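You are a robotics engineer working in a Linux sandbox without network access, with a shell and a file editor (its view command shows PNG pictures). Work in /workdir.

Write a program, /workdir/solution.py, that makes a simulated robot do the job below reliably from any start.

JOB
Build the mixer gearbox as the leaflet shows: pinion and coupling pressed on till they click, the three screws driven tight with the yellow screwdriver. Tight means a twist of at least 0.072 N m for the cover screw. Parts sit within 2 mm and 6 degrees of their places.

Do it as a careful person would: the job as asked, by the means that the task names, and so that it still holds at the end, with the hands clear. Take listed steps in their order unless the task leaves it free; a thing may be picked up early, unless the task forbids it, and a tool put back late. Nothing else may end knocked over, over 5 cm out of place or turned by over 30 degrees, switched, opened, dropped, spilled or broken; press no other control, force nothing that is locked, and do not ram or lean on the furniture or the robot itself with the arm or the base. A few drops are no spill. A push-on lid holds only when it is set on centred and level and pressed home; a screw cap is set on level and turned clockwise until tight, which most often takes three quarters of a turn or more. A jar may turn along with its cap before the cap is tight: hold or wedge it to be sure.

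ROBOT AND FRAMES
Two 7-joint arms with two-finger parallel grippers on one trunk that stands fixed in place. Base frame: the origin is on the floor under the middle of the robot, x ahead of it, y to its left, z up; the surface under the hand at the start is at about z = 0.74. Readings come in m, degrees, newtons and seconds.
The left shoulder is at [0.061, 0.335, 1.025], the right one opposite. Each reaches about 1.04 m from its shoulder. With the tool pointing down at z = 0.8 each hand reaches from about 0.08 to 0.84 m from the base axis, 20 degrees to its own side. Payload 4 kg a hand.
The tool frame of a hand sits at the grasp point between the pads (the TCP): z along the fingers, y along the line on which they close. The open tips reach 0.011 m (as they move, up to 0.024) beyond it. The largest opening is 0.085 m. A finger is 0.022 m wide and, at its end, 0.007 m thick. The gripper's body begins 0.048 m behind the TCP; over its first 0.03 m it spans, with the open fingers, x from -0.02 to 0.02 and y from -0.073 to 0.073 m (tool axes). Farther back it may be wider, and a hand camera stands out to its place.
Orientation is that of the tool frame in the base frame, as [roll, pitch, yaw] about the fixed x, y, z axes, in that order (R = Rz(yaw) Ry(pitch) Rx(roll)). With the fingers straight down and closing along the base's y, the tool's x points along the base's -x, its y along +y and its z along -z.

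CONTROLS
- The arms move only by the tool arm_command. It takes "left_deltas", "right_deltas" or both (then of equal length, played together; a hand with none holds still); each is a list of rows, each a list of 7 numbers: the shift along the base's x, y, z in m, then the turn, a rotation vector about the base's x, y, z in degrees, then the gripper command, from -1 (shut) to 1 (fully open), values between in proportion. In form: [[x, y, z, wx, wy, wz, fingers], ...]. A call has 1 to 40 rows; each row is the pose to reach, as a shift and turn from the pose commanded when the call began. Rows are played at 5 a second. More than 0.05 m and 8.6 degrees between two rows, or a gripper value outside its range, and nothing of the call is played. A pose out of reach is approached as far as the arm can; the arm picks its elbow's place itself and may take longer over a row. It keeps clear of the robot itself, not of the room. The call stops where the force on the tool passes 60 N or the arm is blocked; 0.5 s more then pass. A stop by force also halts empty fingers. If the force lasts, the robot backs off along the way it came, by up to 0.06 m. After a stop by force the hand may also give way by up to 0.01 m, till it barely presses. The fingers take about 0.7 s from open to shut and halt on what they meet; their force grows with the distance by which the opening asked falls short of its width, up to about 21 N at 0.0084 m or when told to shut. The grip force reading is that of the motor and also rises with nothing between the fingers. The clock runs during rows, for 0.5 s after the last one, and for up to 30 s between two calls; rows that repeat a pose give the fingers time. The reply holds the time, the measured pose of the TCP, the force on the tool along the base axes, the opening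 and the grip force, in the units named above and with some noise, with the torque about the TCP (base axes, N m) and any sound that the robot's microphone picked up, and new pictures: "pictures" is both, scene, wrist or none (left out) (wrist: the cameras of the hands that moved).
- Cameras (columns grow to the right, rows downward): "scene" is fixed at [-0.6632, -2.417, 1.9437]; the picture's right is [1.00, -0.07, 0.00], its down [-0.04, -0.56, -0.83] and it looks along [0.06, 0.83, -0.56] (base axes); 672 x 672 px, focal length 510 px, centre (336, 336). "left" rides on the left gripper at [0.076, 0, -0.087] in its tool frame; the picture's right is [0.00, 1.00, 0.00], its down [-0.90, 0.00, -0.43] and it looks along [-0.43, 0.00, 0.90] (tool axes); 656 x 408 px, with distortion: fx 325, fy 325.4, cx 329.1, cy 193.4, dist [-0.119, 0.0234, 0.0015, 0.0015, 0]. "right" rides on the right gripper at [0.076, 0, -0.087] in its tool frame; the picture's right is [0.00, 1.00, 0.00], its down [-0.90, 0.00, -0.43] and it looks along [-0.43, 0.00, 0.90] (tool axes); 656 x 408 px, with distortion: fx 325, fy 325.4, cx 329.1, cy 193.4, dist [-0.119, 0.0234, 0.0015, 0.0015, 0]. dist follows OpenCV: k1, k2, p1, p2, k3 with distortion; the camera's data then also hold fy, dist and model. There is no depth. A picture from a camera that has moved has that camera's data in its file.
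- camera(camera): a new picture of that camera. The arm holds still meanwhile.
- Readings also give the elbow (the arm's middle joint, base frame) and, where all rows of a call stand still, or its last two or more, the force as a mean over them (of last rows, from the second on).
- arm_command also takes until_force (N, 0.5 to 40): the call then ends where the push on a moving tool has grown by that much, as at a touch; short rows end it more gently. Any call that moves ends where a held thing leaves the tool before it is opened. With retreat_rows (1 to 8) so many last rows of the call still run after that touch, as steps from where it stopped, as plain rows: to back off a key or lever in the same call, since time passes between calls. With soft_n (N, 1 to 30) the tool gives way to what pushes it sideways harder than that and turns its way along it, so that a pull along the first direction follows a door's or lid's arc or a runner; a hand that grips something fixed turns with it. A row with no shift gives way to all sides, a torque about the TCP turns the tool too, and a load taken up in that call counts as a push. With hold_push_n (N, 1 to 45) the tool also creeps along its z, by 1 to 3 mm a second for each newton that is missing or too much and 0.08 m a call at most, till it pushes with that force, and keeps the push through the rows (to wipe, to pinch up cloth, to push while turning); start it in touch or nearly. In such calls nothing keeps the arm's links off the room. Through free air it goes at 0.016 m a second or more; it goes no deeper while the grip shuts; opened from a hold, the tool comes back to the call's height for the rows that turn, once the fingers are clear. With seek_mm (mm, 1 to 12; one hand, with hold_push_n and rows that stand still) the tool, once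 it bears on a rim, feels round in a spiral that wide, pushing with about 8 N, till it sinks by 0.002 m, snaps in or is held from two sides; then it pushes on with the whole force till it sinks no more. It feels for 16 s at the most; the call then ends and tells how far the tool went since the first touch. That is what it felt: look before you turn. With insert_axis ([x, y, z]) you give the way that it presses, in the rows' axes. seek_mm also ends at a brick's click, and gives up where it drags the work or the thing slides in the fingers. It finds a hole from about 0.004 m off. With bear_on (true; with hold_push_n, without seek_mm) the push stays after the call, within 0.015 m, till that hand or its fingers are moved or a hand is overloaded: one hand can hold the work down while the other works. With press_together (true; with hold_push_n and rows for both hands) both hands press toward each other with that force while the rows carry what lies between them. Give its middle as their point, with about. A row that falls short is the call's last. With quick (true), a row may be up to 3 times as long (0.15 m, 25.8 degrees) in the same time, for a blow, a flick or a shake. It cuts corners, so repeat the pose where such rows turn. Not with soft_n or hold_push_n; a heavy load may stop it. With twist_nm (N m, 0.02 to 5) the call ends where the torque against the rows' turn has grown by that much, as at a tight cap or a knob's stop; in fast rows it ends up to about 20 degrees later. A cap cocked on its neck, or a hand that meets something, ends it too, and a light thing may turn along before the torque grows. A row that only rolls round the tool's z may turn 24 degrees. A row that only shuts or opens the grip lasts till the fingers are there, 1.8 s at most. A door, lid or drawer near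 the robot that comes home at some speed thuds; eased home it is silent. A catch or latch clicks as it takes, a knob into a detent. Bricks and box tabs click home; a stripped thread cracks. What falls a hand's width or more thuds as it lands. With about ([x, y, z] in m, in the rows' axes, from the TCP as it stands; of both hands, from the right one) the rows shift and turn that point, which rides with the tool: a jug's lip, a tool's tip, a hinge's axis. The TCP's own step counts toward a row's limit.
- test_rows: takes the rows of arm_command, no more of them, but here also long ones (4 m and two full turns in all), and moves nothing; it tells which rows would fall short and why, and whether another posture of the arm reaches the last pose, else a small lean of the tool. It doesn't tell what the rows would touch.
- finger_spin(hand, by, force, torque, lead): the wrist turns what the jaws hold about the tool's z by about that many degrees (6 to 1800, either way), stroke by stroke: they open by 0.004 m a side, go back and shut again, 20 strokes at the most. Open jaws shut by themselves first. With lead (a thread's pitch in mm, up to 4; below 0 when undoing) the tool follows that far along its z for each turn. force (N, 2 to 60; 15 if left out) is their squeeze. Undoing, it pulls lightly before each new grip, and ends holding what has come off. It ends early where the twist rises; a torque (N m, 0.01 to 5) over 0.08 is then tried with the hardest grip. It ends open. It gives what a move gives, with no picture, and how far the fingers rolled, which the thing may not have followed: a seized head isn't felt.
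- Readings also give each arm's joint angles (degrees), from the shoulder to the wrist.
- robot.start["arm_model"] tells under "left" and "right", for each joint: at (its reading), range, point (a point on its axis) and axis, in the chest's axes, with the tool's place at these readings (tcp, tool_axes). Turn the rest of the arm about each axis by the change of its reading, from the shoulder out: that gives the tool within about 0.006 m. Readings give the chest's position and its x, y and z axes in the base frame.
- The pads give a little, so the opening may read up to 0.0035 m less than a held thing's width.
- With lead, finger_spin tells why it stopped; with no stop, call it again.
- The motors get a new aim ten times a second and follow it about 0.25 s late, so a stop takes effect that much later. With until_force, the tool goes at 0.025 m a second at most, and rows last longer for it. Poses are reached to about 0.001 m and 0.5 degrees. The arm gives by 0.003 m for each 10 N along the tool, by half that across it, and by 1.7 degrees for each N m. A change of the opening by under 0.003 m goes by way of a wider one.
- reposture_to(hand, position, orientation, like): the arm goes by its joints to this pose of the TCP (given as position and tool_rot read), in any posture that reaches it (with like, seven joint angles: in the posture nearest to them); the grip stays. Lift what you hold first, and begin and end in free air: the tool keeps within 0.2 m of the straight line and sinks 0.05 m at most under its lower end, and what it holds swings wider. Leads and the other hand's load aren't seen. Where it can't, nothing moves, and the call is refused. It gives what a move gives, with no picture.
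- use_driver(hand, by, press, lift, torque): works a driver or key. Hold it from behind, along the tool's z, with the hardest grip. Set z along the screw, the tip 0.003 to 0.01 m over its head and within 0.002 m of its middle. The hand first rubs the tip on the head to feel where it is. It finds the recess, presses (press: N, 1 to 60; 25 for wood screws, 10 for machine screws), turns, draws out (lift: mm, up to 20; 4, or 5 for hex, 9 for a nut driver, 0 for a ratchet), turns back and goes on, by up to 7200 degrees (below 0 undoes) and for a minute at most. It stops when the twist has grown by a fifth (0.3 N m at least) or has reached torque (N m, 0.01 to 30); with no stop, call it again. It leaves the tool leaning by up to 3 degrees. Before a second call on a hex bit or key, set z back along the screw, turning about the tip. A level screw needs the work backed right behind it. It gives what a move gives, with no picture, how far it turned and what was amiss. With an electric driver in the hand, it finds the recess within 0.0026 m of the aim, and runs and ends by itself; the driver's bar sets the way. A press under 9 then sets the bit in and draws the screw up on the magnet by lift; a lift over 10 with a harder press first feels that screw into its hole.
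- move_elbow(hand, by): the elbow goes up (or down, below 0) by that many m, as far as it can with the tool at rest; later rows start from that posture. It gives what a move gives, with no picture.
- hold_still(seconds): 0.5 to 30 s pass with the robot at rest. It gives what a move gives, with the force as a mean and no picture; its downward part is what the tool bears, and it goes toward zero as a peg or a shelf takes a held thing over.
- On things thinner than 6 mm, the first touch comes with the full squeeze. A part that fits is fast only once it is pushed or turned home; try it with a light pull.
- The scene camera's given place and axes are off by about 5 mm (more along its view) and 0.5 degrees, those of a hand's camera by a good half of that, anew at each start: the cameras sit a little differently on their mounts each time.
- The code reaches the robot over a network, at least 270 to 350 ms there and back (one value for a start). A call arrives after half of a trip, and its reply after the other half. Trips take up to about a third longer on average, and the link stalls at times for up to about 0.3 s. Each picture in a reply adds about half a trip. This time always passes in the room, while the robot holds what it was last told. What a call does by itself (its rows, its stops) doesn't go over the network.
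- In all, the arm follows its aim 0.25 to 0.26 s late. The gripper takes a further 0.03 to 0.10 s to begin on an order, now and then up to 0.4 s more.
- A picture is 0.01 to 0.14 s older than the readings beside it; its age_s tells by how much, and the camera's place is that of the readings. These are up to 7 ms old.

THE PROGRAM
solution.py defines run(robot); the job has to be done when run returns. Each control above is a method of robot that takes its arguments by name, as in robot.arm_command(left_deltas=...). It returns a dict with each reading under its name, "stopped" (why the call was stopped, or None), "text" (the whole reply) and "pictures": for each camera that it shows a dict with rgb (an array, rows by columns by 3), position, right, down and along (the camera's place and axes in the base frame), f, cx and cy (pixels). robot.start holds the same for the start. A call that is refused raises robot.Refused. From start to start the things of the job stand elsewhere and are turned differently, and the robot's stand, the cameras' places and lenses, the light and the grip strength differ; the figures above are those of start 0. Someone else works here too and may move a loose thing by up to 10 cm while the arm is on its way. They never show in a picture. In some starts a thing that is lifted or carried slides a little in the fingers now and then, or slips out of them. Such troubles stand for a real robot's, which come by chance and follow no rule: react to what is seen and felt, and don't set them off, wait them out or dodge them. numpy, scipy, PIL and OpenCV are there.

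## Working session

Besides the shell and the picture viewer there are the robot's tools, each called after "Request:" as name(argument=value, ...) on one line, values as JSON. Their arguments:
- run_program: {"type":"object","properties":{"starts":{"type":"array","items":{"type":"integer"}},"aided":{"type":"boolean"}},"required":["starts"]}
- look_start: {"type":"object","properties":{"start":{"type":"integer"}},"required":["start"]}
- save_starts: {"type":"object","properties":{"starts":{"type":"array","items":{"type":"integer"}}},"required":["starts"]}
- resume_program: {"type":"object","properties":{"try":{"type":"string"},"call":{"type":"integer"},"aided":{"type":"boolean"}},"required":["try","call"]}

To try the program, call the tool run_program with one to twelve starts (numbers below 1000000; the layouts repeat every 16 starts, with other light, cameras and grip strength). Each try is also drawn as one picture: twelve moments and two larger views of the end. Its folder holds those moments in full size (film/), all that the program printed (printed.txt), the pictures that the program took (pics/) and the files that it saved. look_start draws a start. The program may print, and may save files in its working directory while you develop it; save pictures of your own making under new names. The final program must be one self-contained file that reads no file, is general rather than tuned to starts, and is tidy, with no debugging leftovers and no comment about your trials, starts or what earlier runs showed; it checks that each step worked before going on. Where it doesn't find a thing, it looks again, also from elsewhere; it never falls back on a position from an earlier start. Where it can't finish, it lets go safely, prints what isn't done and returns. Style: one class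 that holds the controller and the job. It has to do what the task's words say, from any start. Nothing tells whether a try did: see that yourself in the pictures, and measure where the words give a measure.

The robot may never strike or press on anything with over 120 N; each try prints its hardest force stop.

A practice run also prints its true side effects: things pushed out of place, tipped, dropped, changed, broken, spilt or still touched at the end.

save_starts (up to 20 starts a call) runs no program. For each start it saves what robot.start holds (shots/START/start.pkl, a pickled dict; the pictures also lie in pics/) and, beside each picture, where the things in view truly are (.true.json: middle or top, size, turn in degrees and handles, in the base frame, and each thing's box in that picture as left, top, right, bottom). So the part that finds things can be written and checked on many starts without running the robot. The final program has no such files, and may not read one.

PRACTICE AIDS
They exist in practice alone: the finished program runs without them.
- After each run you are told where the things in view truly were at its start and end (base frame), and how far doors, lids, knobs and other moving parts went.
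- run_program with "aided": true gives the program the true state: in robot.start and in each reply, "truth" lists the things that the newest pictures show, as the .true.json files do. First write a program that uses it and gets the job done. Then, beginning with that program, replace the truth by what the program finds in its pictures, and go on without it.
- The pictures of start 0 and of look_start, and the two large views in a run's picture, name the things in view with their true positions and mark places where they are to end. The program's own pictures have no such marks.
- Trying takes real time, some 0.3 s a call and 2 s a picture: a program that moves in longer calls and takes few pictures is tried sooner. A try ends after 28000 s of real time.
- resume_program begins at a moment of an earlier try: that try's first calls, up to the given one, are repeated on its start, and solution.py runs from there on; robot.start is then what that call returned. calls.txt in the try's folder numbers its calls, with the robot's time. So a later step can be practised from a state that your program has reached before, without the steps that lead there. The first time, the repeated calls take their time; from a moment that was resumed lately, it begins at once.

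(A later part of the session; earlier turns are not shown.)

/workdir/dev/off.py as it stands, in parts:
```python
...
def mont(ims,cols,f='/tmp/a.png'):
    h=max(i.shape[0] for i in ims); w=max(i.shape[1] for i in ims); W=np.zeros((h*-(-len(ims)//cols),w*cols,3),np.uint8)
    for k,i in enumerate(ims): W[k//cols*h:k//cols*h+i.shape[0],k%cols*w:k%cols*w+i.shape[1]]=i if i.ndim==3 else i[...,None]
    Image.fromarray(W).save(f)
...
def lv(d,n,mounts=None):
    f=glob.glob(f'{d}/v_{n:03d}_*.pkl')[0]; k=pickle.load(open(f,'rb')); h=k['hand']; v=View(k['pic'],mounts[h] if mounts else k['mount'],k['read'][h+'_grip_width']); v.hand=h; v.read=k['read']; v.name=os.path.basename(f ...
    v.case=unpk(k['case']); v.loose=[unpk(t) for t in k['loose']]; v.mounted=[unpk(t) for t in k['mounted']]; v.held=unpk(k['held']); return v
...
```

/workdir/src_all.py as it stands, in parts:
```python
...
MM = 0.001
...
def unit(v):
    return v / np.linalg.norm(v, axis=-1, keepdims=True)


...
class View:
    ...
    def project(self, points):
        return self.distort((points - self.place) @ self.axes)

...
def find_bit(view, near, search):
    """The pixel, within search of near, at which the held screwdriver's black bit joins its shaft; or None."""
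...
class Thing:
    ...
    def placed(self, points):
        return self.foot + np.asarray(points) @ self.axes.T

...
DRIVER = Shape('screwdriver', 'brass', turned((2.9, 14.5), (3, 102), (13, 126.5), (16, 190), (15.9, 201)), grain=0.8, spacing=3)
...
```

```bash
cd /workdir; sed -n '/MOUNTED screw/,$p' runs/023_start14/log.txt | tail -n +14 | cut -c1-260 | head -90
```

```text
   inspect v58 m0.53 err [-0.7 -0.1  0.1] tilt 0/0 | case err [-0.6  0.3  0.4] tilt 0/0
MOUNTED screw t873 rt1282 #333
     #335 t885 reposture_to r {} [ 559.  -200.2  967.1] F [0.1, -0.2, 0.8] T [0.0, -0.02, 0.02] w67.1 q [  37   55   -2   59 -136 -105   47]  []
   seen v59 screwdriver m0.45 e9.9 err [-1.  -2.4 -2.9] tilt 86/0
   grasp r74/56(0, True) w 33.3/33.0 open 47 held [ 76.3   0.  149.2] plan [ 76.8   0.  147.9] q [  36   59   -2   62 -137 -100   43]
  !! gauge_bit #345 v59: the arm cannot change its posture
     #349 t915 reposture_to r {} [ 559.5 -201.5  971.3] F [-0.8, -0.5, -0.7] T [0.04, 0.03, -0.03] w33.3 q [  36   55   -2   58 -136 -105   48]  []
     #351 t920 arm_command r {'until_force': 1.5} [ 559.3 -201.8  778.7] F [-0.2, -0.7, 0.4] T [-0.02, -0.01, 0.01] w33.3 q [  36   71   -2   61 -137  -91   35] stopped in row 9 (right hand): the force on the tool changed by as much as was asked; the commanded
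   set down r74/56(0, True) [ 559.4 -202.   777.9]
     #356 t938 reposture_to r {} [ 520.3 -269.9 1029.8] F [-0.5, 0.4, 0.1] T [-0.01, 0.01, 0.0] w85.3 q [-12  25 -30  81  12  77 -18]  []
stock pling(-184,76)13 river(-130,-266)t86_15
     #363 t976 reposture_to r {} [ 558.7 -201.   967.2] F [0.9, -0.3, 0.0] T [-0.02, -0.03, 0.03] w67.2 q [  36   55   -3   59 -136 -105   47]  []
   seen v68 screwdriver m0.46 e10.4 err [-0.9 -2.1 -2.9] tilt 86/0
   grasp r75/56(0, True) w 33.3/33.0 open 47 held [ 77.4   0.  148.1] plan [ 76.8   0.  147.9] q [  36   59   -3   62 -136 -100   42]
  !! gauge_bit #373 v68: the arm cannot change its posture
     #377 t1006 reposture_to r {} [ 559.1 -202.2  969.9] F [-0.3, -0.3, -1.0] T [0.04, 0.02, -0.01] w33.3 q [  37   55   -2   59 -136 -105   48]  []
     #379 t1011 arm_command r {'until_force': 1.5} [ 559.2 -202.4  777.2] F [-0.2, 0.0, 0.9] T [-0.01, 0.0, -0.01] w33.3 q [  36   71   -3   61 -137  -91   34] stopped in row 10 (right hand): the force on the tool changed by as much as was asked; the commanded
   set down r74/56(0, True) [ 559.4 -202.   777.9]
     #385 t1035 reposture_to r {} [ 520.4 -269.9 1029.8] F [-0.3, -0.2, -0.4] T [-0.01, -0.01, -0.01] w85.1 q [-12  25 -30  80  12  78 -18]  []
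stock pling(-184,76)13 river(-130,-266)t86_15
     #392 t1071 reposture_to r {} [ 558.4 -200.9  966.6] F [-0.4, 0.2, -0.5] T [0.0, 0.0, 0.01] w67.0 q [  36   55   -4   59 -135 -105   46]  []
   seen v77 screwdriver m0.45 e9.9 err [-0.8 -2.  -2.9] tilt 86/0
   grasp r75/56(0, True) w 33.2/33.0 open 47 held [ 75.6  -0.  147.1] plan [ 76.8  -0.  147.9] q [  36   59   -3   62 -137 -100   43]
  !! gauge_bit #402 v77: the arm cannot change its posture
     #406 t1100 reposture_to r {} [ 559.2 -201.6  971.3] F [0.3, 0.6, -1.3] T [0.05, -0.01, 0.02] w33.2 q [  36   55   -2   59 -136 -105   48]  []
     #408 t1105 arm_command r {'until_force': 1.5} [ 559.8 -201.4  778.9] F [0.7, -0.4, 0.8] T [0.05, 0.0, 0.02] w33.2 q [  36   71   -3   61 -137  -92   35] stopped in row 9 (right hand): the force on the tool changed by as much as was asked; the commanded  [
   set down r74/56(0, True) [ 559.4 -202.   777.9]
     #413 t1124 reposture_to r {} [ 519.4 -269.7 1029.6] F [0.6, -0.9, -0.6] T [-0.02, -0.01, 0.0] w85.3 q [-12  25 -30  81  12  77 -18]  []
stock pling(-184,76)13 river(-131,-263)t86_14
     #420 t1162 reposture_to r {} [ 559.3 -198.1  966.8] F [-0.1, -0.4, -0.1] T [0.02, 0.02, -0.02] w67.4 q [  37   56   -2   58 -136 -106   47]  []
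   seen v86 screwdriver m0.46 e10.3 err [-1.1 -2.5 -2.9] tilt 86/0
   grasp r74/56(0, True) w 33.1/33.0 open 47 held [ 76.6   0.  148.3] plan [ 76.8   0.  147.9] q [  36   60   -3   60 -136 -100   43]
  !! gauge_bit #430 v86: the arm cannot change its posture
     #434 t1191 reposture_to r {} [ 559.2 -202.   970.9] F [0.2, -0.3, -0.7] T [0.04, 0.01, 0.02] w32.9 q [  36   55   -3   58 -136 -105   48]  []
     #436 t1196 arm_command r {'until_force': 1.5} [ 559.4 -202.   777.9] F [-0.3, -1.1, 1.1] T [-0.04, 0.03, -0.01] w32.9 q [  36   71   -3   61 -136  -91   35] stopped in row 10 (right hand): the force on the tool changed by as much as was asked; the command
   set down r74/56(0, True) [ 559.4 -202.   777.9]
     #441 t1214 reposture_to r {} [ 520.6 -270.1 1029.9] F [0.8, 0.4, 0.3] T [-0.02, 0.04, 0.0] w85.3 q [-12  25 -29  81  12  77 -18]  []
stock pling(-184,76)13 river(-129,-266)t86_14
     #448 t1258 reposture_to r {} [ 559.9 -200.6  966.8] F [0.1, 0.6, -0.4] T [0.0, -0.01, 0.01] w67.2 q [  36   55   -3   58 -136 -105   47]  []
   seen v95 screwdriver m0.46 e10.2 err [-1.  -2.9 -2.9] tilt 86/0
     #455 t1271 arm_command r {} [ 562.9 -202.9  910.9] F [-0.3, -0.2, 0.5] T [0.03, 0.0, 0.02] w0.0 q [  36   60   -3   60 -136 -100   43] stopped in row 7 (right hand): the held thing left the tool; the commanded pose is now the measured  []
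  !! grasp #455 v95: the move was stopped: stopped in row 7 (right hand): the held thing left the tool; the commanded pose is now the measured one
     #459 t1288 reposture_to r {} [ 519.7 -270.  1029.8] F [0.8, 0.5, -0.9] T [0.0, -0.01, -0.02] w85.2 q [-12  25 -30  81  13  77 -18]  []
stock pling(-184,76)13 river(-131,-265)t86_15
     #466 t1326 reposture_to r {} [ 558.3 -199.3  967.2] F [0.0, 0.2, -0.4] T [0.02, -0.05, -0.01] w67.2 q [  37   55   -1   59 -137 -104   48]  []
   seen v104 screwdriver m0.41 e9.1 err [ 0.3 -2.4 -2.9] tilt 86/22
   grasp r74/56(0, True) w 33.7/33.0 open 47 held [ 75.7   0.  148. ] plan [ 76.8   0.  147.9] q [  36   59   -3   60 -137 -101   43]
  !! gauge_bit #476 v104: the arm cannot change its posture
     #480 t1355 reposture_to r {} [ 559.4 -201.5  971.2] F [0.3, -1.2, -1.1] T [0.06, 0.0, 0.0] w33.7 q [  37   55   -2   59 -136 -105   48]  []
     #482 t1360 arm_command r {'until_force': 1.5} [ 559.9 -201.5  778.8] F [0.6, 0.2, -0.3] T [-0.02, -0.02, -0.03] w33.7 q [  36   71   -2   60 -137  -92   35] stopped in row 9 (right hand): the force on the tool changed by as much as was asked; the commande
   set down r74/56(0, True) [ 559.4 -202.   777.9]
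     #487 t1383 reposture_to r {} [ 520.3 -269.8 1030. ] F [0.4, 0.0, 0.5] T [0.05, -0.02, -0.02] w85.2 q [-11  25 -29  81  12  77 -18]  []
stock pling(-184,76)13 river(-130,-264)t86_15
     #494 t1423 reposture_to r {} [ 558.3 -199.4  967.2] F [-0.2, 0.1, 0.2] T [-0.01, 0.03, 0.04] w67.1 q [  37   54   -2   60 -136 -104   47]  []
   seen v113 screwdriver m0.41 e9.2 err [ 0.4 -2.3 -2.9] tilt 86/22
   grasp r75/56(0, True) w 33.9/33.0 open 47 held [ 77.8  -0.  147.9] plan [ 76.8  -0.  147.9] q [  37   58   -3   63 -137  -99   42]
  !! gauge_bit #504 v113: the arm cannot change its posture
     #508 t1452 reposture_to r {} [ 559.1 -202.2  970.2] F [0.2, -0.7, -1.2] T [0.04, -0.01, -0.03] w33.9 q [  37   55   -2   59 -136 -105   47]  []
     #510 t1457 arm_command r {'until_force': 1.5} [ 560.1 -201.   777.4] F [-0.4, 0.2, 0.7] T [-0.06, 0.0, 0.0] w33.9 q [  36   72   -3   60 -137  -92   35] stopped in row 9 (right hand): the force on the tool changed by as much as was asked; the commanded  [
   set down r74/56(0, True) [ 559.4 -202.   777.9]
     #515 t1479 reposture_to r {} [ 520.  -269.6 1030.6] F [0.1, 0.5, 0.6] T [0.0, -0.03, 0.02] w85.1 q [-12  25 -30  81  12  77 -18]  []
stock pling(-184,76)13 river(-130,-266)t86_14
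     #522 t1516 reposture_to r {} [ 559.1 -200.9  966.7] F [0.7, -0.2, -0.7] T [0.01, 0.03, -0.04] w66.9 q [  37   55   -1   59 -137 -104   48]  []
   seen v122 screwdriver m0.46 e10.3 err [ 0.3 -1.9 -2.9] tilt 86/22
   grasp r75/56(0, True) w 33.6/33.0 open 47 held [ 76.4   0.  149.3] plan [ 76.8   0.  147.9] q [  36   58   -3   63 -136  -99   42]
  !! gauge_bit #532 v122: the arm cannot change its posture
     #536 t1545 reposture_to r {} [ 559.8 -202.2  971.4] F [-0.6, -0.2, -0.4] T [0.03, 0.01, 0.0] w33.6 q [  37   55   -2   58 -136 -105   48]  []
     #538 t1550 arm_command r {'until_force': 1.5} [ 559.2 -202.4  779.3] F [1.1, -0.1, 0.7] T [0.04, -0.03, 0.01] w33.6 q [  36   71   -2   61 -137  -92   35] stopped in row 9 (right hand): the force on the tool changed by as much as was asked; the commanded 
   set down r74/56(0, True) [ 559.4 -202.   777.9]
     #543 t1569 reposture_to r {} [ 519.9 -270.3 1029.8] F [0.2, -0.1, -0.1] T [0.03, 0.01, -0.02] w85.2 q [-12  25 -30  81  12  77 -18]  []
stock pling(-184,76)13 river(-131,-267)t86_15
     #550 t1605 reposture_to r {} [ 557.6 -202.3  966.5] F [0.0, -0.2, 0.4] T [-0.01, 0.01, 0.02] w67.2 q [  37   54   -2   60 -136 -104   47]  []
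   seen v131 screwdriver m0.45 e10.0 err [ 0.7 -2.1 -2.9] tilt 86/22
   grasp r75/56(0, True) w 33.7/33.0 open 47 held [ 75.4  -0.  149. ] plan [ 76.8  -0.  147.9] q [  37   58   -2   63 -136  -99   43]
  !! gauge_bit #560 v131: the arm cannot change its posture
     #564 t1634 reposture_to r {} [ 559.9 -202.1  972.3] F [0.3, 0.3, -0.2] T [0.04, -0.01, 0.02] w32.7 q [  37   55   -2   58 -136 -105   48]  []
     #566 t1639 arm_command r {'until_force': 1.5} [ 559.5 -201.9  780.1] F [0.5, -0.8, 0.3] T [0.0, -0.03, 0.01] w32.7 q [  36   71   -2   61 -137  -91   35] stopped in row 8 (right hand): the force on the tool changed by as much as was asked; the commanded  
   set down r74/56(0, True) [ 559.4 -202.   777.9]
     #571 t1657 reposture_to r {} [ 520.2 -270.4 1029.6] F [-0.5, 0.7, -0.1] T [0.0, -0.03, -0.02] w85.1 q [-12  25 -30  81  12  77 -18]  []
stock pling(-184,76)13 river(-131,-265)t86_15
     #578 t1694 reposture_to r {} [ 556.9 -200.4  966.5] F [-0.1, 0.2, -0.2] T [0.01, -0.03, 0.03] w67.2 q [  37   54   -1   60 -137 -103   48]  []
   seen v140 screwdriver m0.42 e9.3 err [ 0.3 -2.4 -2.9] tilt 86/22
   grasp r76/56(0, True) w 33.2/33.0 open 47 held [ 75.4   0.  148.2] plan [ 76.8   0.  147.9] q [  37   58   -3   63 -136  -99   42]
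  !! gauge_bit #588 v140: the arm cannot change its posture
     #592 t1724 reposture_to r {} [ 559.1 -202.1  971.4] F [0.1, -0.3, 0.0] T [0.07, -0.03, -0.01] w33.2 q [  37   55   -2   59 -136 -105   48]  []
     #594 t1728 arm_command r {'until_force': 1.5} [ 560.  -201.6  778.7] F [0.2, -0.5, 0.8] T [0.0, -0.01, -0.01] w33.2 q [  37   71   -2   61 -137  -91   35] stopped in row 9 (right hand): the force on the tool changed by as much as was asked; the commanded 
   set down r74/56(0, True) [ 559.4 -202.   777.9]
     #599 t1748 reposture_to r {} [ 519.7 -269.5 1029.6] F [-0.3, 0.6, -0.3] T [-0.01, 0.02, -0.02] w47.5 q [-12  25 -30  81  12  77 -18]  []
END t1751 rt1948
```

```bash
cd /workdir; sed -n '/MOUNTED screw/,$p' runs/023_start4/log.txt | grep -v '^     #' | cut -c1-200 | awk '/   S v/{n++; if(n%3!=1 && $0 !~ /STOP/) next} {print}' | head -120
```

```text
MOUNTED screw t573 rt917 #215
   studied v37 screw at [-199.6  -82. ] was e5.1 t83: m0.52 e8.3 err [-1.  -0.1  1.1] tilt 75/80 
   seen v38 screw m0.42 e3.9 err [-2.1  0.3  1.1] tilt 75/80
  !! grasp #232 v38: the move was stopped: stopped in row 3 (left hand): the held thing left the tool; the commanded pose is now the measured one
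stock river(-130,-266)t86_15 pling(-224,50)t89_9 screw(124,-152)5 screw(-199,-81)t75_4
   seen v47 screw m0.57 e5.5 err [-1.5 -0.2 -0.6] tilt 0/0
   grasp r204/0 w 9.0/8.2 open 22 held [-0.9 -0.  35.6] plan [ 0.  -0.  35.7] q [13 59 -7 34  6 87 23]
   insert r194/0 foot-goal [-0.3 -0.4 -0.9] F [0.0, -1.7, -0.3]
   inspect v48 m0.57 err [-0.2 -0.2 -0.6] tilt 0/0 | case err [-0.   0.3 -0.3] tilt 0/0
MOUNTED screw t711 rt1058 #260
   studied v51 screw at [-199.5  -81.9] was e4.2 t75: m0.50 e7.9 err [-1.6  0.2  0.9] tilt 77/80 
   seen v52 screw m0.45 e4.2 err [-2.   0.5  0.9] tilt 77/80
   grasp l56/0 w 9.4/8.1 open 22 held [-22.8   0.   24.7] plan [-22.5   0.   24.8] q [ 20  51 -64  82  46  76  89]
  !! insert #281 v52: the arm cannot change its posture
  !! set_down #284 v52: the arm cannot change its posture
  !! set_down #287 v52: the arm cannot change its posture
  !! set_down #290 v52: the arm cannot change its posture
  !! set_down #293 v52: the arm cannot change its posture
  !! set_down #296 v52: the arm cannot change its posture
   set down l56/0 [375.  -82.4 766.7]
stock river(-130,-266)t86_15 pling(-224,50)t89_9 screw(-199,-81)t79_5
   studied v63 screw at [-199.6  -81.4] was e5.1 t79: m0.50 e7.8 err [-1.9  0.7 -0.3] tilt 79/86 
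   seen v64 screw m0.39 e3.5 err [-3.2  0.3 -0.3] tilt 79/86
   grasp r323/-5 w 8.7/8.1 open 22 held [-22.1  -0.   27.1] plan [-22.3  -0.   26.5] q [  6  26 -47 110  29  52 114]
  !! insert #349 v64: the screw does not go onto its seat
   set down r323/-5 [371.8 -82.3 766.5]
stock river(-130,-266)t86_15 pling(-224,50)t89_9 screw(-200,-87)t81_5
   studied v75 screw at [-200.1  -87.4] was e5.1 t81: m0.44 e6.9 err [-2.   0.4 -1.6] tilt 85/93 
   seen v76 screw m0.42 e3.9 err [-1.4  0.6 -1.6] tilt 85/93
   grasp r325/0 w 9.2/8.1 open 22 held [-23.   0.  23.] plan [-22.8   0.   23.6] q [ 24  23 -18 108   9  51 137]
   insert r263/84 foot-goal [0.3 1.8 0.6] F [0.3, 0.1, 0.0]
   inspect v77 m0.61 err [-1.2 -0.1 -0.6] tilt 0/0 | case err [-1.   0.3 -0.3] tilt 0/0
MOUNTED screw t1110 rt1501 #390
   seen v78 screwdriver m0.45 e10.0 err [-1.2 -2.7 -3.6] tilt 86/0
   grasp r71/56(0, True) w 33.2/33.0 open 47 held [ 76.9   0.  149.1] plan [ 76.8   0.  147.9] q [  43   50   -2   82 -143  -94   32]
   gauged [ 77.1  -0.2 149. ]
   S v80 over -0.5 rz 856.0 drift [ 0.5  0.4 -0.3] head m0.36 [0. 0.] hd -50 sw 37  scr [-1.5  0.1] -176.0 0.86 0
   S v83 over -0.3 rz 855.3 drift [-1.7 -0.   1. ] head m0.29 [0.  0.1] hd -50 sw 29  scr [-1.4 -0.2] -98.0 0.859 0
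   S v86 over -0.4 rz 854.7 drift [-2.7  0.2  1.5] head m0.37 [ 0.  -0.8] hd -50 sw 25  scr [-1.6 -0.2] -10.0 0.859 0
   S v89 over -0.4 rz 854.0 drift [-6.4  1.1  3.5] head m0.31 [-0.1  0.1] hd -50 sw 38  scr [-1.7 -0.4] 76.0 0.858 0
   S v92 over -0.3 rz 853.2 drift [-8.6  1.2  4.7] head m0.40 [-0.1 -0.3] hd -50 sw 32  scr [-1.8 -0.4] 164.0 0.857 0
   S v95 over -0.3 rz 852.3 drift [-8.   1.1  4.4] head m0.42 [-0.2 -0. ] hd -50 sw 28  scr [-0.7 -0.6] -106.0 0.857 0
   S v98 over -0.2 rz 851.4 drift [-8.   1.4  4.4] head m0.46 [-0.2  0.1] hd -50 sw 37  scr [-0.6 -0.4] -16.0 0.856 0
   S v101 over -0.4 rz 850.6 drift [-6.9  1.1  3.8] head m0.41 [-0.1  0.1] hd -50 sw 30  scr [-0.8 -0.2] 74.0 0.856 0
   S v104 over -0.1 rz 849.7 drift [-5.9  1.1  3.3] head m0.42 [-0.1  0.2] hd 29 sw 68 STOP scr [-0.8  0.1] 174.0 0.855 0
   S v105 over -0.2 rz 849.5 drift [-4.2  1.2  2.4] head m0.46 [-0.1  0.1] hd 20 sw 61 STOP scr [-0.9  0.2] 156.0 0.855 0
   S v106 over 0.0 rz 849.3 drift [-2.5  1.   1.5] head m0.49 [0.1 0.1] hd 11 sw 54 STOP scr [-0.8  0.3] 147.0 0.855 0
TIGHT t1592 rt2079 #619
   gauged [ 76.4   1.1 149.8]
   S v108 over -2.5 rz 856.0 drift [ 0.1 -0.5 -0.1] head m0.43 [0. 0.] hd -50 sw 34  scr [-1.6 -0.1] 92.0 0.86 0
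   S v111 over -3.1 rz 856.0 drift [-3.1  0.9  1.7] head m0.39 [0. 0.] hd -50 sw 28  scr [-1.  -1.3] -115.0 0.859 0
  !! drive #656 v111: the bit does not find the recess
   set down r71/56(0, True) [ 459.  -202.4  777.2]
stock pling(-224,50)t89_9 river(-129,-265)t86_16
   seen v120 screwdriver m0.44 e9.6 err [-0.7 -2.7 -3.6] tilt 86/0
   grasp r70/56(0, True) w 33.2/33.0 open 47 held [ 76.3   0.  147.2] plan [ 76.8   0.  147.9] q [  42   51   -2   81 -143  -95   32]
   gauged [ 76.3   1.5 146.8]
   S v124 over -0.5 rz 855.2 drift [-2.4  0.6  1.4] head m0.32 [ 0.  -0.2] hd -50 sw 29  scr [-1.1 -1. ] -15.0 0.859 0
   S v127 over -0.1 rz 854.4 drift [-7.4  2.   4. ] head m0.35 [ 0.  -0.1] hd -50 sw 39  scr [-1.2 -1.2] 73.0 0.858 0
   S v130 over -0.3 rz 853.8 drift [-14.7   3.3   7.6] head m0.38 [-0.1  0. ] hd -50 sw 32  scr [-1.4 -1.2] 160.0 0.858 0
   S v133 over -0.6 rz 853.0 drift [-23.9   3.5  11.4] head m0.37 [0.3 0.4] hd -50 sw 45  scr [-1.1  0.1] -114.0 0.857 0
  !! take_aim #802 v135: the screwdriver has shifted in the fingers
   set down r71/56(0, True) [ 459.  -202.4  777.2]
stock pling(-224,50)t89_9 river(-129,-261)t86_16
   seen v144 screwdriver m0.45 e10.1 err [-0.8 -2.8 -3.6] tilt 86/0
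   grasp r69/56(0, True) w 33.3/33.0 open 47 held [ 77.  -0. 148.] plan [ 76.8  -0.  147.9] q [  42   51   -2   80 -143  -95   32]
   gauged [ 77.4   0.9 147.9]
   S v147 over -0.3 rz 852.1 drift [ 0.3  0.7 -0.2] head m0.42 [-0.1 -0.1] hd -50 sw 30  scr [-1.1  0.1] -16.0 0.856 0
   S v150 over -0.5 rz 851.5 drift [-4.9  0.9  2.8] head m0.44 [-0.1 -0.1] hd -50 sw 26  scr [-1.1  0.1] 73.0 0.856 0
   S v153 over -0.1 rz 850.6 drift [-11.1   1.6   5.9] head m0.33 [ 0.1 -0. ] hd -49 sw 36 STOP scr [-1. -0.] 159.0 0.855 0
   S v154 over -0.2 rz 850.5 drift [-11.4   1.4   6. ] head m0.47 [0.1 0.2] hd 36 sw 66 STOP scr [-1.   0.1] 73.0 0.855 0
   S v155 over -0.2 rz 850.3 drift [-10.6   1.2   5.6] head m0.46 [0.  0.2] hd 28 sw 60 STOP scr [-1.   0.3] 63.0 0.855 0
TIGHT t2255 rt2761 #909
   gauged [ 68.5   1.9 151.5]
   S v157 over 0.0 rz 856.0 drift [ 0.2 -0.3 -0.1] head m0.44 [0. 0.] hd -50 sw 32  scr [-1.   0.6] -176.0 0.86 0
  !! take_aim #942 v160: the screwdriver has shifted in the fingers
   set down r71/56(0, True) [ 459.  -202.4  777.2]
stock pling(-224,50)t89_9 river(-130,-264)t86_15
   seen v169 screwdriver m0.44 e9.5 err [-1.8 -2.9 -3.6] tilt 86/0
   grasp r69/56(0, True) w 33.2/33.0 open 47 held [ 76.9  -0.  148.3] plan [ 76.8  -0.  147.9] q [  42   51   -2   80 -143  -95   31]
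   gauged [ 77.5  -0.5 147.7]
   S v171 over -0.1 rz 855.4 drift [-0.2  0.   0.1] head m0.38 [0. 0.] hd -50 sw 29  scr [-0.7  0.3] -21.0 0.859 0
   S v174 over -0.4 rz 854.9 drift [-1.3  0.9  0.8] head m0.36 [0.2 0.2] hd -50 sw 23  scr [-1.  0.] 74.0 0.859 0
   S v177 over -0.3 rz 854.2 drift [-6.4  1.9  3.5] head m0.36 [-0.  -0.1] hd -50 sw 31  scr [-1.3 -0.6] 162.0 0.858 0
   S v180 over -0.4 rz 853.5 drift [-11.    2.3   5.9] head m0.41 [0.  0.1] hd -50 sw 25  scr [-1.2 -0.4] -111.0 0.857 0
  !! take_aim #1073 v183: the screwdriver has shifted in the fingers
   set down r71/56(0, True) [ 459.  -202.4  777.2]
stock pling(-224,50)t89_9 river(-129,-263)t86_14
   seen v192 screwdriver m0.46 e10.2 err [-1.1 -2.4 -3.6] tilt 86/0
   grasp r70/56(0, True) w 33.3/33.0 open 47 held [ 76.4   0.  147.9] plan [ 76.8   0.  147.9] q [  42   51   -2   81 -142  -95   31]
   gauged [ 76.8   1.  148.9]
   S v194 over -1.0 rz 852.8 drift [ 0.1  0.1 -0.1] head m0.44 [0. 0.] hd -50 sw 29  scr [-1.3 -0.3] -22.0 0.857 0
   S v197 over -0.6 rz 851.4 drift [-4.3  1.   2.4] head m0.42 [ 0. -0.] hd -50 sw 25  scr [-1.3  0. ] 75.0 0.856 0
   S v200 over -0.4 rz 850.5 drift [-10.5   1.1   5.5] head m0.44 [0.1 0.3] hd -50 sw 30  scr [-1.1  0.5] 162.0 0.856 0
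  !! take_aim #1178 v203: the screwdriver has shifted in the fingers
   set down r71/56(0, True) [ 459.  -202.4  777.2]
stock pling(-224,50)t89_9 river(-128,-262)t86_14
   seen v212 screwdriver m0.45 e10.1 err [-1.6 -1.9 -3.6] tilt 86/0
   grasp r69/56(0, True) w 33.3/33.0 open 47 held [ 77.    0.  147.3] plan [ 76.8   0.  147.9] q [  42   51   -2   80 -143  -95   31]
   gauged [ 77.5   0.8 148.8]
   S v214 over 0.3 rz 849.5 drift [-0.2  0.4  0.1] head m0.43 [0. 0.] hd -50 sw 31  scr [-1.  1.] -111.0 0.855 0
   S v215 over 0.2 rz 849.5 drift [-1.2  1.   0.7] head m0.37 [-0.  -0.4] hd 36 sw 65 STOP scr [-1.   0.8] 174.0 0.855 0
   S v216 over 0.2 rz 849.5 drift [-0.8  0.7  0.4] head m0.42 [-0.  0.] hd 26 sw 59 STOP scr [-1.   0.8] 162.0 0.855 0
   S v217 over 0.2 rz 849.5 drift [-0.8  0.   0.5] head m0.43 [0.1 0.1] hd 19 sw 52 STOP scr [-1.   0.9] 155.0 0.855 0
TIGHT t3032 rt3556 #1244
   set down r71/56(0, True) [ 459.  -202.4  777.2]
   studied v221 coupling at [-224.5   50.2] was e8.9 t89: m0.51 e13.2 err [-0.3  2.3  0.6] tilt 89/90 
   seen v222 coupling m0.57 e9.8 err [-0.4  2.7  0.6] tilt 89/90
   grasp l28/-20 w 28.0/27.5 open 42 held [-14.3   0.2  25.3] plan [-14.2   0.2  24.3] q [ -2  50 -92 121  74  76  76]
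   set down l86/65 [642.7 160.1 777.6]
stock river(-130,-265)t86_10 pling(47,145)12
   seen v231 coupling m0.64 e10.0 err [-2.3  1.6 -0. ] tilt 0/0
   grasp l124/0 w 26.1/25.4 open 39 held [ 0.8 -2.3 32.4] plan [-0.  -2.3 32.6] q [ -2  54 -49  60  38  80  35]
   insert l135/0 foot-goal [ 1.1 -0.3 -0.4] F [0.6, -0.1, 0.6]
   inspect v232 m0.61 err [-2.1  2.3 -0.5] tilt 0/0 | case err [-1.   1.3 -0.3] tilt 0/0
MOUNTED coupling t3267 rt3799 #1323
END t3276 rt3804
```

```bash
cd /workdir; cat dev/off.py; grep -n "def find_bit" -A32 src/*.py | cut -d- -f3- ; grep "   S v\|!!" runs/023_start4/log.txt | sed -n '/v157/,/v203/p' | cut -c1-150
```

```text
import sys,glob,pickle,json,os
src=''.join(open(f).read() for f in sorted(glob.glob('/workdir/src/[a-z]_*.py')))
exec(compile(src,'/workdir/src_all.py','exec')); open('/workdir/src_all.py','w').write(src)
from PIL import Image
np.set_printoptions(precision=4,suppress=True,linewidth=170)
def loadrun(d,pat='*',mounts=None):
    mounts=mounts or {h:np.zeros(6) for h in HANDS}; out=[]
    for f in sorted(glob.glob(f'{d}/v_*_{pat}.pkl')):
        k=pickle.load(open(f,'rb')); h=k['hand']; v=View(k['pic'],mounts[h],k['read'][h+'_grip_width']); v.hand=h; v.name=os.path.basename(f)[2:-4]; v.read=k['read']; out.append(v)
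    return out,mounts
def things(d): return json.load(open(d+'/things.json'))
def mont(ims,cols,f='/tmp/a.png'):
    h=max(i.shape[0] for i in ims); w=max(i.shape[1] for i in ims); W=np.zeros((h*-(-len(ims)//cols),w*cols,3),np.uint8)
    for k,i in enumerate(ims): W[k//cols*h:k//cols*h+i.shape[0],k%cols*w:k%cols*w+i.shape[1]]=i if i.ndim==3 else i[...,None]
    Image.fromarray(W).save(f)
CASES=[(.64,0),(.59,.05),(.69,-.05),(.64,-.1),(.59,0),(.59,0),(.69,-.1),(.59,.1),(.49,-.05),(.54,0),(.49,.05),(.64,-.05),(.64,-.05),(.59,-.1),(.69,0),(.69,-.1)]
SH={'brass pinion':PINION,'white gear':WHITE_GEAR,'blue gear':BLUE_GEAR,'black gear':BLACK_GEAR,'long bush':LONG_BUSH,'short bush':SHORT_BUSH,'ball bearing':BEARING,'drive coupling':COUPLING,'cover screw':SCREW,'gearbox cover':COVER}
def draw(view,things,centre=None,half=None,size=240,blockers=(),text=None):
    if not isinstance(things,(list,tuple)): things=[things]
    t=things[0]; centre=t.middle if centre is None else centre; half=half or max(t.shape.radius,t.shape.height/2)*1.5+.004
    c=view.project(centre); h=half*view.scale(centre); k=size/2/h
    im=cv2.warpAffine(view.rgb,np.array([[k,0,size/2-k*c[0]],[0,k,size/2-k*c[1]]]),(size,size),flags=cv2.INTER_CUBIC)
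    for t in things:
        for p in (t.outline(view,blockers)[1]-c)*k+size/2: cv2.circle(im,tuple(np.round(p*4).astype(int)),3,(255,0,0),-1,cv2.LINE_AA,2)
    if text: cv2.putText(im,text,(2,12),0,.42,(255,255,0),1)
    return im
def loadcal(s,run='020'):
    d=f'/workdir/runs/{run}_start{s}'; x,m=pickle.load(open(d+'/cal.pkl','rb')); return d,x,m,loadrun(d,'*',m)[0]
NAME={s.name:s for k in KINDS for s in k}; NAME['case']=CASE
def unpk(t): return None if t is None else Thing(NAME[t[0]],t[1],t[2],t[3])
def lv(d,n,mounts=None):
    f=glob.glob(f'{d}/v_{n:03d}_*.pkl')[0]; k=pickle.load(open(f,'rb')); h=k['hand']; v=View(k['pic'],mounts[h] if mounts else k['mount'],k['read'][h+'_grip_width']); v.hand=h; v.read=k['read']; v.name=os.path.basename(f)[2:-4]
    v.case=unpk(k['case']); v.loose=[unpk(t) for t in k['loose']]; v.mounted=[unpk(t) for t in k['mounted']]; v.held=unpk(k['held']); return v
def lastmounts(d):
    m={}
    for f in sorted(glob.glob(f'{d}/v_*.pkl'))[::-1]:
        k=pickle.load(open(f,'rb')); m.setdefault(k['hand'],k['mount'])
        if len(m)==2: return m
def full(v,things=()):
    im=v.rgb.copy()
    for t in things:
        for p in t.outline(v)[1]: cv2.circle(im,tuple(np.round(p*4).astype(int)),2,(255,0,0),-1,cv2.LINE_AA,2)
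    cv2.putText(im,v.name,(2,12),0,.45,(255,255,0),1); return im
def benchof(d):
    m=lastmounts(d); sv=[lv(d,i,m) for i in range(3,11)]; case=lv(d,17).case
    return sv,case,Bench(refine(Thing(BOARD,case.foot-[.0256,0,.014],np.eye(3)),sv,[case],4*MM),sv)
src/b_view.py:167:def find_bit(view, near, search):
    """The pixel, within search of near, at which the held screwdriver's black bit joins its shaft; or None."""
    offsets = np.arange(-search - 8, search + 8, 0.25)
    pixels = near + np.stack(np.meshgrid(offsets, offsets), -1)
    light = np.minimum(np.exp(lookup(view.tones[..., 0], pixels)), 0.65)

    def mean(right, down, width, height):
        return np.roll(cv2.blur(light, (4 * width + 1, 4 * height + 1)), (-round(4 * down), -round(4 * right)), (0, 1))

    contrast = (mean(-5.5, -2, 2, 4) + mean(5.5, -2, 2, 4) + 2 * mean(0, 1.5, 8, 3)) / 4 - mean(0, -2, 9, 4)
    contrast *= np.linalg.norm(pixels - near, axis=-1) < search
    weight = np.maximum(contrast - 0.9 * contrast.max(), 0)
    weight *= np.linalg.norm(pixels - pixels.reshape(-1, 2)[contrast.argmax()], axis=-1) < 3
    return (pixels * weight[..., None]).sum((0, 1)) / weight.sum() if contrast.max() > 0.12 else None

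   S v157 over 0.0 rz 856.0 drift [ 0.2 -0.3 -0.1] head m0.44 [0. 0.] hd -50 sw 32  scr [-1.   0.6] -176.0 0.86 0
   S v158 over -0.3 rz 855.9 drift [-0.6 -0.1  0.3] head m0.35 [-0.1 -0.8] hd -50 sw 29  scr [-1.1  0. ] 159.0 0.86 0
   S v159 over -0.3 rz 855.7 drift [-3.3  0.6  1.7] head m0.36 [0.2 0.4] hd -50 sw 28  scr [-0.9  0.3] 69.0 0.859 0
  !! take_aim #942 v160: the screwdriver has shifted in the fingers
   S v171 over -0.1 rz 855.4 drift [-0.2  0.   0.1] head m0.38 [0. 0.] hd -50 sw 29  scr [-0.7  0.3] -21.0 0.859 0
   S v172 over -0.2 rz 855.3 drift [-0.4  0.8  0.3] head m0.38 [-0.2 -0.2] hd -50 sw 28  scr [-0.8  0.1] -105.0 0.859 0
   S v173 over -0.0 rz 855.1 drift [-0.5  0.6  0.3] head m0.35 [-0.4 -0.4] hd -50 sw 26  scr [-1.1 -0.1] 163.0 0.859 0
   S v174 over -0.4 rz 854.9 drift [-1.3  0.9  0.8] head m0.36 [0.2 0.2] hd -50 sw 23  scr [-1.  0.] 74.0 0.859 0
   S v175 over -0.0 rz 854.6 drift [-3.2  1.8  1.8] head m0.37 [-0.1 -0.5] hd -50 sw 21  scr [-1.  -0.3] -15.0 0.859 0
   S v176 over -0.4 rz 854.5 drift [-4.9  1.6  2.7] head m0.35 [-0.4 -0.3] hd -50 sw 32  scr [-1.3 -0.5] -107.0 0.858 0
   S v177 over -0.3 rz 854.2 drift [-6.4  1.9  3.5] head m0.36 [-0.  -0.1] hd -50 sw 31  scr [-1.3 -0.6] 162.0 0.858 0
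   S v178 over -0.4 rz 854.0 drift [-7.5  2.1  4.1] head m0.40 [-0.1 -0. ] hd -50 sw 28  scr [-1.4 -0.6] 71.0 0.858 0
   S v179 over -0.2 rz 853.7 drift [-8.7  2.2  4.7] head m0.40 [0.2 0.2] hd -50 sw 27  scr [-1.2 -0.5] -20.0 0.858 0
   S v180 over -0.4 rz 853.5 drift [-11.    2.3   5.9] head m0.41 [0.  0.1] hd -50 sw 25  scr [-1.2 -0.4] -111.0 0.857 0
   S v181 over -0.4 rz 853.2 drift [-13.3   2.6   7. ] head m0.40 [0.1 0. ] hd -50 sw 37  scr [-1.1 -0.4] 159.0 0.857 0
   S v182 over -0.1 rz 852.9 drift [-15.5   2.5   8. ] head m0.40 [ 0.1 -0. ] hd -50 sw 34  scr [-1.1 -0.4] 69.0 0.857 0
  !! take_aim #1073 v183: the screwdriver has shifted in the fingers
   S v194 over -1.0 rz 852.8 drift [ 0.1  0.1 -0.1] head m0.44 [0. 0.] hd -50 sw 29  scr [-1.3 -0.3] -22.0 0.857 0
   S v195 over -0.8 rz 852.2 drift [-1.4 -0.4  0.8] head m0.46 [0.1 0.3] hd -50 sw 28  scr [-1.3 -0. ] -105.0 0.857 0
   S v196 over -0.7 rz 851.8 drift [-3.3 -0.   1.8] head m0.43 [-0.   0.1] hd -50 sw 26  scr [-1.3  0. ] 166.0 0.857 0
   S v197 over -0.6 rz 851.4 drift [-4.3  1.   2.4] head m0.42 [ 0. -0.] hd -50 sw 25  scr [-1.3  0. ] 75.0 0.856 0
   S v198 over -0.3 rz 851.1 drift [-6.3  1.1  3.4] head m0.43 [0.1 0.3] hd -50 sw 33  scr [-1.2  0.2] -15.0 0.856 0
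   S v199 over -0.6 rz 850.8 drift [-8.2  1.3  4.4] head m0.36 [0.2 0.1] hd -50 sw 31  scr [-1.1  0.3] -106.0 0.856 0
   S v200 over -0.4 rz 850.5 drift [-10.5   1.1   5.5] head m0.44 [0.1 0.3] hd -50 sw 30  scr [-1.1  0.5] 162.0 0.856 0
   S v201 over -0.5 rz 850.2 drift [-13.2   1.9   6.8] head m0.36 [0.1 0. ] hd -50 sw 28  scr [-1.   0.5] 70.0 0.855 0
   S v202 over -0.6 rz 849.9 drift [-15.3   1.9   7.8] head m0.33 [ 0.  -0.1] hd -50 sw 37  scr [-1.   0.4] -21.0 0.855 0
  !! take_aim #1178 v203: the screwdriver has shifted in the fingers
```

```bash
cd /workdir; sed -n '/MOUNTED screw/,$p' runs/023_start8/log.txt | grep -v '^     #' | cut -c1-170 | awk '/   S v/{n++; if(n%3!=1 && $0 !~ /STOP/) next} {print}' | sed -n '12,75p'
```

```text
   seen v84 screwdriver m0.42 e9.4 err [ 0.7 -3.6 -3.6] tilt 86/0
   grasp r74/56(20, True) w 33.1/33.0 open 47 held [ 75.9  -0.  148.5] plan [ 76.8  -0.  147.9] q [  28   46  -31  105 -136  -95    7]
   gauged [ 75.6   0.7 149.2]
   S v86 over -1.8 rz 856.1 drift [ 0.3 -0.  -0.2] head m0.46 [0. 0.] hd -50 sw 29  scr [ 1.  -0.2] -167.0 0.86 0
   S v89 over -0.3 rz 854.3 drift [ 0.8 -1.1 -0.4] head m0.39 [-0.2  1.5] hd -50 sw 24  scr [0.3 0.3] -94.0 0.859 0
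   S v92 over -2.5 rz 854.1 drift [-2.8 -1.2  1.7] head m0.37 [0. 0.] hd -50 sw 27  scr [-0.  -1.7] -7.0 0.859 0
  !! drive #487 v93: the bit does not find the recess
   set down r74/56(20, True) [ 360.7 -253.3  777.3]
stock pling(-36,119)13 river(-127,-264)t86_17
   seen v102 screwdriver m0.44 e9.6 err [ 0.5 -3.6 -3.6] tilt 86/0
   grasp r73/56(20, True) w 33.5/33.0 open 47 held [ 76.3   0.  149. ] plan [ 76.8   0.  147.9] q [  28   46  -30  103 -136  -96    8]
   gauged [ 75.7   1.3 149. ]
   S v105 over -0.0 rz 853.9 drift [ 1.8 -0.4 -1. ] head m0.39 [ 0.1 -0.2] hd -50 sw 26  scr [ 1.  -1.1] 178.0 0.858 0
   S v108 over -0.1 rz 853.5 drift [ 2.5 -2.  -1.4] head m0.43 [-0.1 -0.1] hd -50 sw 22  scr [ 1.1 -1.3] -93.0 0.858 0
   S v111 over -0.1 rz 853.1 drift [ 2.7 -2.1 -1.5] head m0.44 [-0.1 -0.1] hd -50 sw 26  scr [ 0.9 -1.1] -1.0 0.857 0
   S v114 over 0.1 rz 852.8 drift [ 0.6 -3.3 -0.3] head m0.46 [0.1 0.1] hd -50 sw 31  scr [ 0.9 -1.1] 88.0 0.856 0
   S v117 over -0.1 rz 852.4 drift [ 2.2 -3.2 -1.2] head m0.46 [ 0.2 -0. ] hd -50 sw 24  scr [ 1.  -1.4] 177.0 0.856 0
   S v120 over 0.1 rz 852.0 drift [ 3.5 -2.9 -2. ] head m0.49 [ 0.1 -0.1] hd -50 sw 28 STOP scr [ 1.  -1.5] -94.0 0.855 0
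   S v121 over 0.3 rz 851.9 drift [ 2.8 -3.1 -1.6] head m0.46 [ 0.  -0.2] hd 36 sw 63 STOP scr [-0.  -0.7] -179.0 0.855 0
   S v122 over 0.2 rz 851.9 drift [ 4.  -2.4 -2.3] head m0.47 [-0.1 -0.2] hd 27 sw 56 STOP scr [-0.1 -0.8] 172.0 0.855 0
TIGHT t1696 rt2207 #667
   gauged [ 80.6  -1.4 147.4]
   S v124 over -0.1 rz 856.1 drift [ 0.2 -0.1 -0.1] head m0.45 [0. 0.] hd -50 sw 26  scr [-0.1 -0.3] -165.0 0.86 0
   S v127 over 0.2 rz 855.6 drift [ 1.9 -0.4 -1.1] head m0.43 [ 0.  -0.1] hd -50 sw 20  scr [ 0.1 -1. ] -20.0 0.859 0
   S v130 over 0.3 rz 855.2 drift [ 6.1 -0.7 -3.8] head m0.47 [ 0.1 -0. ] hd -50 sw 21  scr [ 0.  -1.1] 69.0 0.859 0
   S v133 over -4.7 rz 855.2 drift [ 5.   0.5 -3. ] head m0.40 [0. 0.] hd -50 sw 20  scr [-0.4 -1.2] 155.0 0.858 0
   S v136 over -5.3 rz 854.3 drift [ 7.2  0.3 -4.5] head m0.39 [-0.1  0.2] hd -50 sw 20  scr [ 0.3 -1.6] -86.0 0.858 0
   S v139 over -8.7 rz 854.3 drift [ 6.7  0.2 -4.1] head m0.43 [0. 0.] hd -50 sw 19  scr [ 0.4 -1.8] 160.0 0.857 0
  !! drive #802 v139: the bit does not find the recess
   set down r74/56(20, True) [ 360.7 -253.3  777.3]
stock pling(-36,119)13 river(-125,-265)t86_17
   seen v148 screwdriver m0.43 e9.7 err [ 0.6 -3.6 -3.6] tilt 86/0
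   grasp r74/56(20, True) w 33.5/33.0 open 47 held [ 76.    0.  148.6] plan [ 76.8   0.  147.9] q [  28   46  -30  103 -136  -96    8]
   gauged [ 75.8   2.6 149.3]
   S v152 over -2.2 rz 854.3 drift [ 1.2 -1.9 -0.7] head m0.45 [0. 0.] hd -50 sw 22  scr [ 0.3 -1.8] -106.0 0.857 0
  !! drive #868 v153: the bit does not find the recess
   set down r74/56(20, True) [ 360.7 -253.3  777.3]
stock pling(-36,119)13 river(-129,-267)t86_15
   seen v162 screwdriver m0.46 e10.1 err [ 0.7 -2.8 -3.6] tilt 86/0
   grasp r75/56(20, True) w 33.6/33.0 open 47 held [ 76.6  -0.  147.8] plan [ 76.8  -0.  147.9] q [  28   45  -31  105 -136  -95    7]
   gauged [ 76.4   2.2 147.5]
   S v165 over -2.2 rz 854.3 drift [ 1.6 -0.8 -0.9] head m0.44 [0. 0.] hd -50 sw 24  scr [1.2 0.2] -21.0 0.856 0
  !! drive #937 v167: the bit does not find the recess
   set down r74/56(20, True) [ 360.7 -253.3  777.3]
stock pling(-36,119)13 river(-125,-267)t86_17
   seen v176 screwdriver m0.46 e10.1 err [-0.  -3.5 -3.6] tilt 86/0
   grasp r75/56(20, True) w 33.0/33.0 open 47 held [ 76.8   0.  148.4] plan [ 76.8   0.  147.9] q [  28   46  -30  104 -136  -95    8]
   gauged [ 76.9   0.2 147.5]
   S v178 over -2.7 rz 854.3 drift [-0. -0.  0.] head m0.49 [0. 0.] hd -50 sw 26  scr [ 0.3 -2.6] 68.0 0.855 0
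   S v180 over -2.7 rz 854.3 drift [ 1.2 -0.2 -0.7] head m0.51 [0. 0.] hd -50 sw 21 STOP scr [ 0.1 -2.8] -103.0 0.855 0
   S v181 over -2.9 rz 854.3 drift [ 1.7 -0.8 -1. ] head m0.52 [0. 0.] hd 38 sw 60 STOP scr [ 0.3 -2.5] 170.0 0.855 0
  !! drive #995 v181: the bit does not find the recess
   set down r74/56(20, True) [ 360.7 -253.3  777.3]
stock pling(-36,119)13 river(-128,-267)t86_17
   seen v190 screwdriver m0.45 e9.9 err [ 0.5 -3.4 -3.6] tilt 86/0
   grasp r75/56(20, True) w 34.2/33.0 open 47 held [ 75.5   0.  149.1] plan [ 76.8   0.  147.9] q [  28   45  -31  104 -136  -96    8]
   gauged [ 75.9   3.4 148. ]
   S v192 over -3.1 rz 854.3 drift [-0.2  0.8  0.1] head m0.51 [0. 0.] hd 28 sw 62 STOP scr [ 0.3 -2.6] 161.0 0.855 0
   S v193 over -2.9 rz 854.3 drift [ 0.4 -0.4 -0.2] head m0.48 [0. 0.] hd 20 sw 54 STOP scr [ 0.5 -2.8] 152.0 0.855 0
   S v194 over -3.0 rz 854.3 drift [ 1.1 -0.6 -0.7] head m0.50 [0. 0.] hd 14 sw 48 STOP scr [ 0.3 -2.9] 145.0 0.855 0
   S v195 over -3.1 rz 854.3 drift [ 1.1 -1.9 -0.6] head m0.53 [0. 0.] hd 8 sw 41 STOP scr [ 0.1 -2.8] 139.0 0.855 0
  !! drive #1055 v195: the bit does not find the recess
   set down r74/56(20, True) [ 360.7 -253.3  777.3]
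stock pling(-36,119)13 river(-129,-267)t86_16
```

```bash
cd /workdir; cat > /tmp/v1.py <<'E'
exec(open('/workdir/dev/off.py').read())
d='/workdir/runs/023_start4'; ims=[]
for n in (134,135,159,160,182,183,202,203):
    v=lv(d,n); t=v.held; ring=t.placed([0,0,DRIVER.prisms[0][2]]); mark=ring+2.4*MM*unit(np.cross(t.axis,np.cross(v.place-ring,t.axis)))
    c=v.project(mark); p=find_bit(v,c,14); k=3
    im=cv2.warpAffine(v.rgb,np.array([[k,0,150-k*c[0]],[0,k,170-k*c[1]]]),(300,340),flags=cv2.INTER_CUBIC)
    cv2.circle(im,(150,170),2,(255,0,0),-1)
    if p is not None: cv2.circle(im,tuple(((p-c)*k+(150,170)).astype(int)),2,(0,255,0),-1)
    cv2.putText(im,'%d %s'%(n,c.round()),(2,12),0,.45,(255,0,255),1); ims.append(im)
mont(ims,4)
E
python /tmp/v1.py; for s in 4 6 8 9; do echo $s; grep "   S v" runs/023_start$s/log.txt | grep STOP | awk '{print $(NF-1)}' | sort | uniq -c; done
```

```text
4
      9 0.855
6
     10 0.855
8
     25 0.855
9
      3 0.855
```

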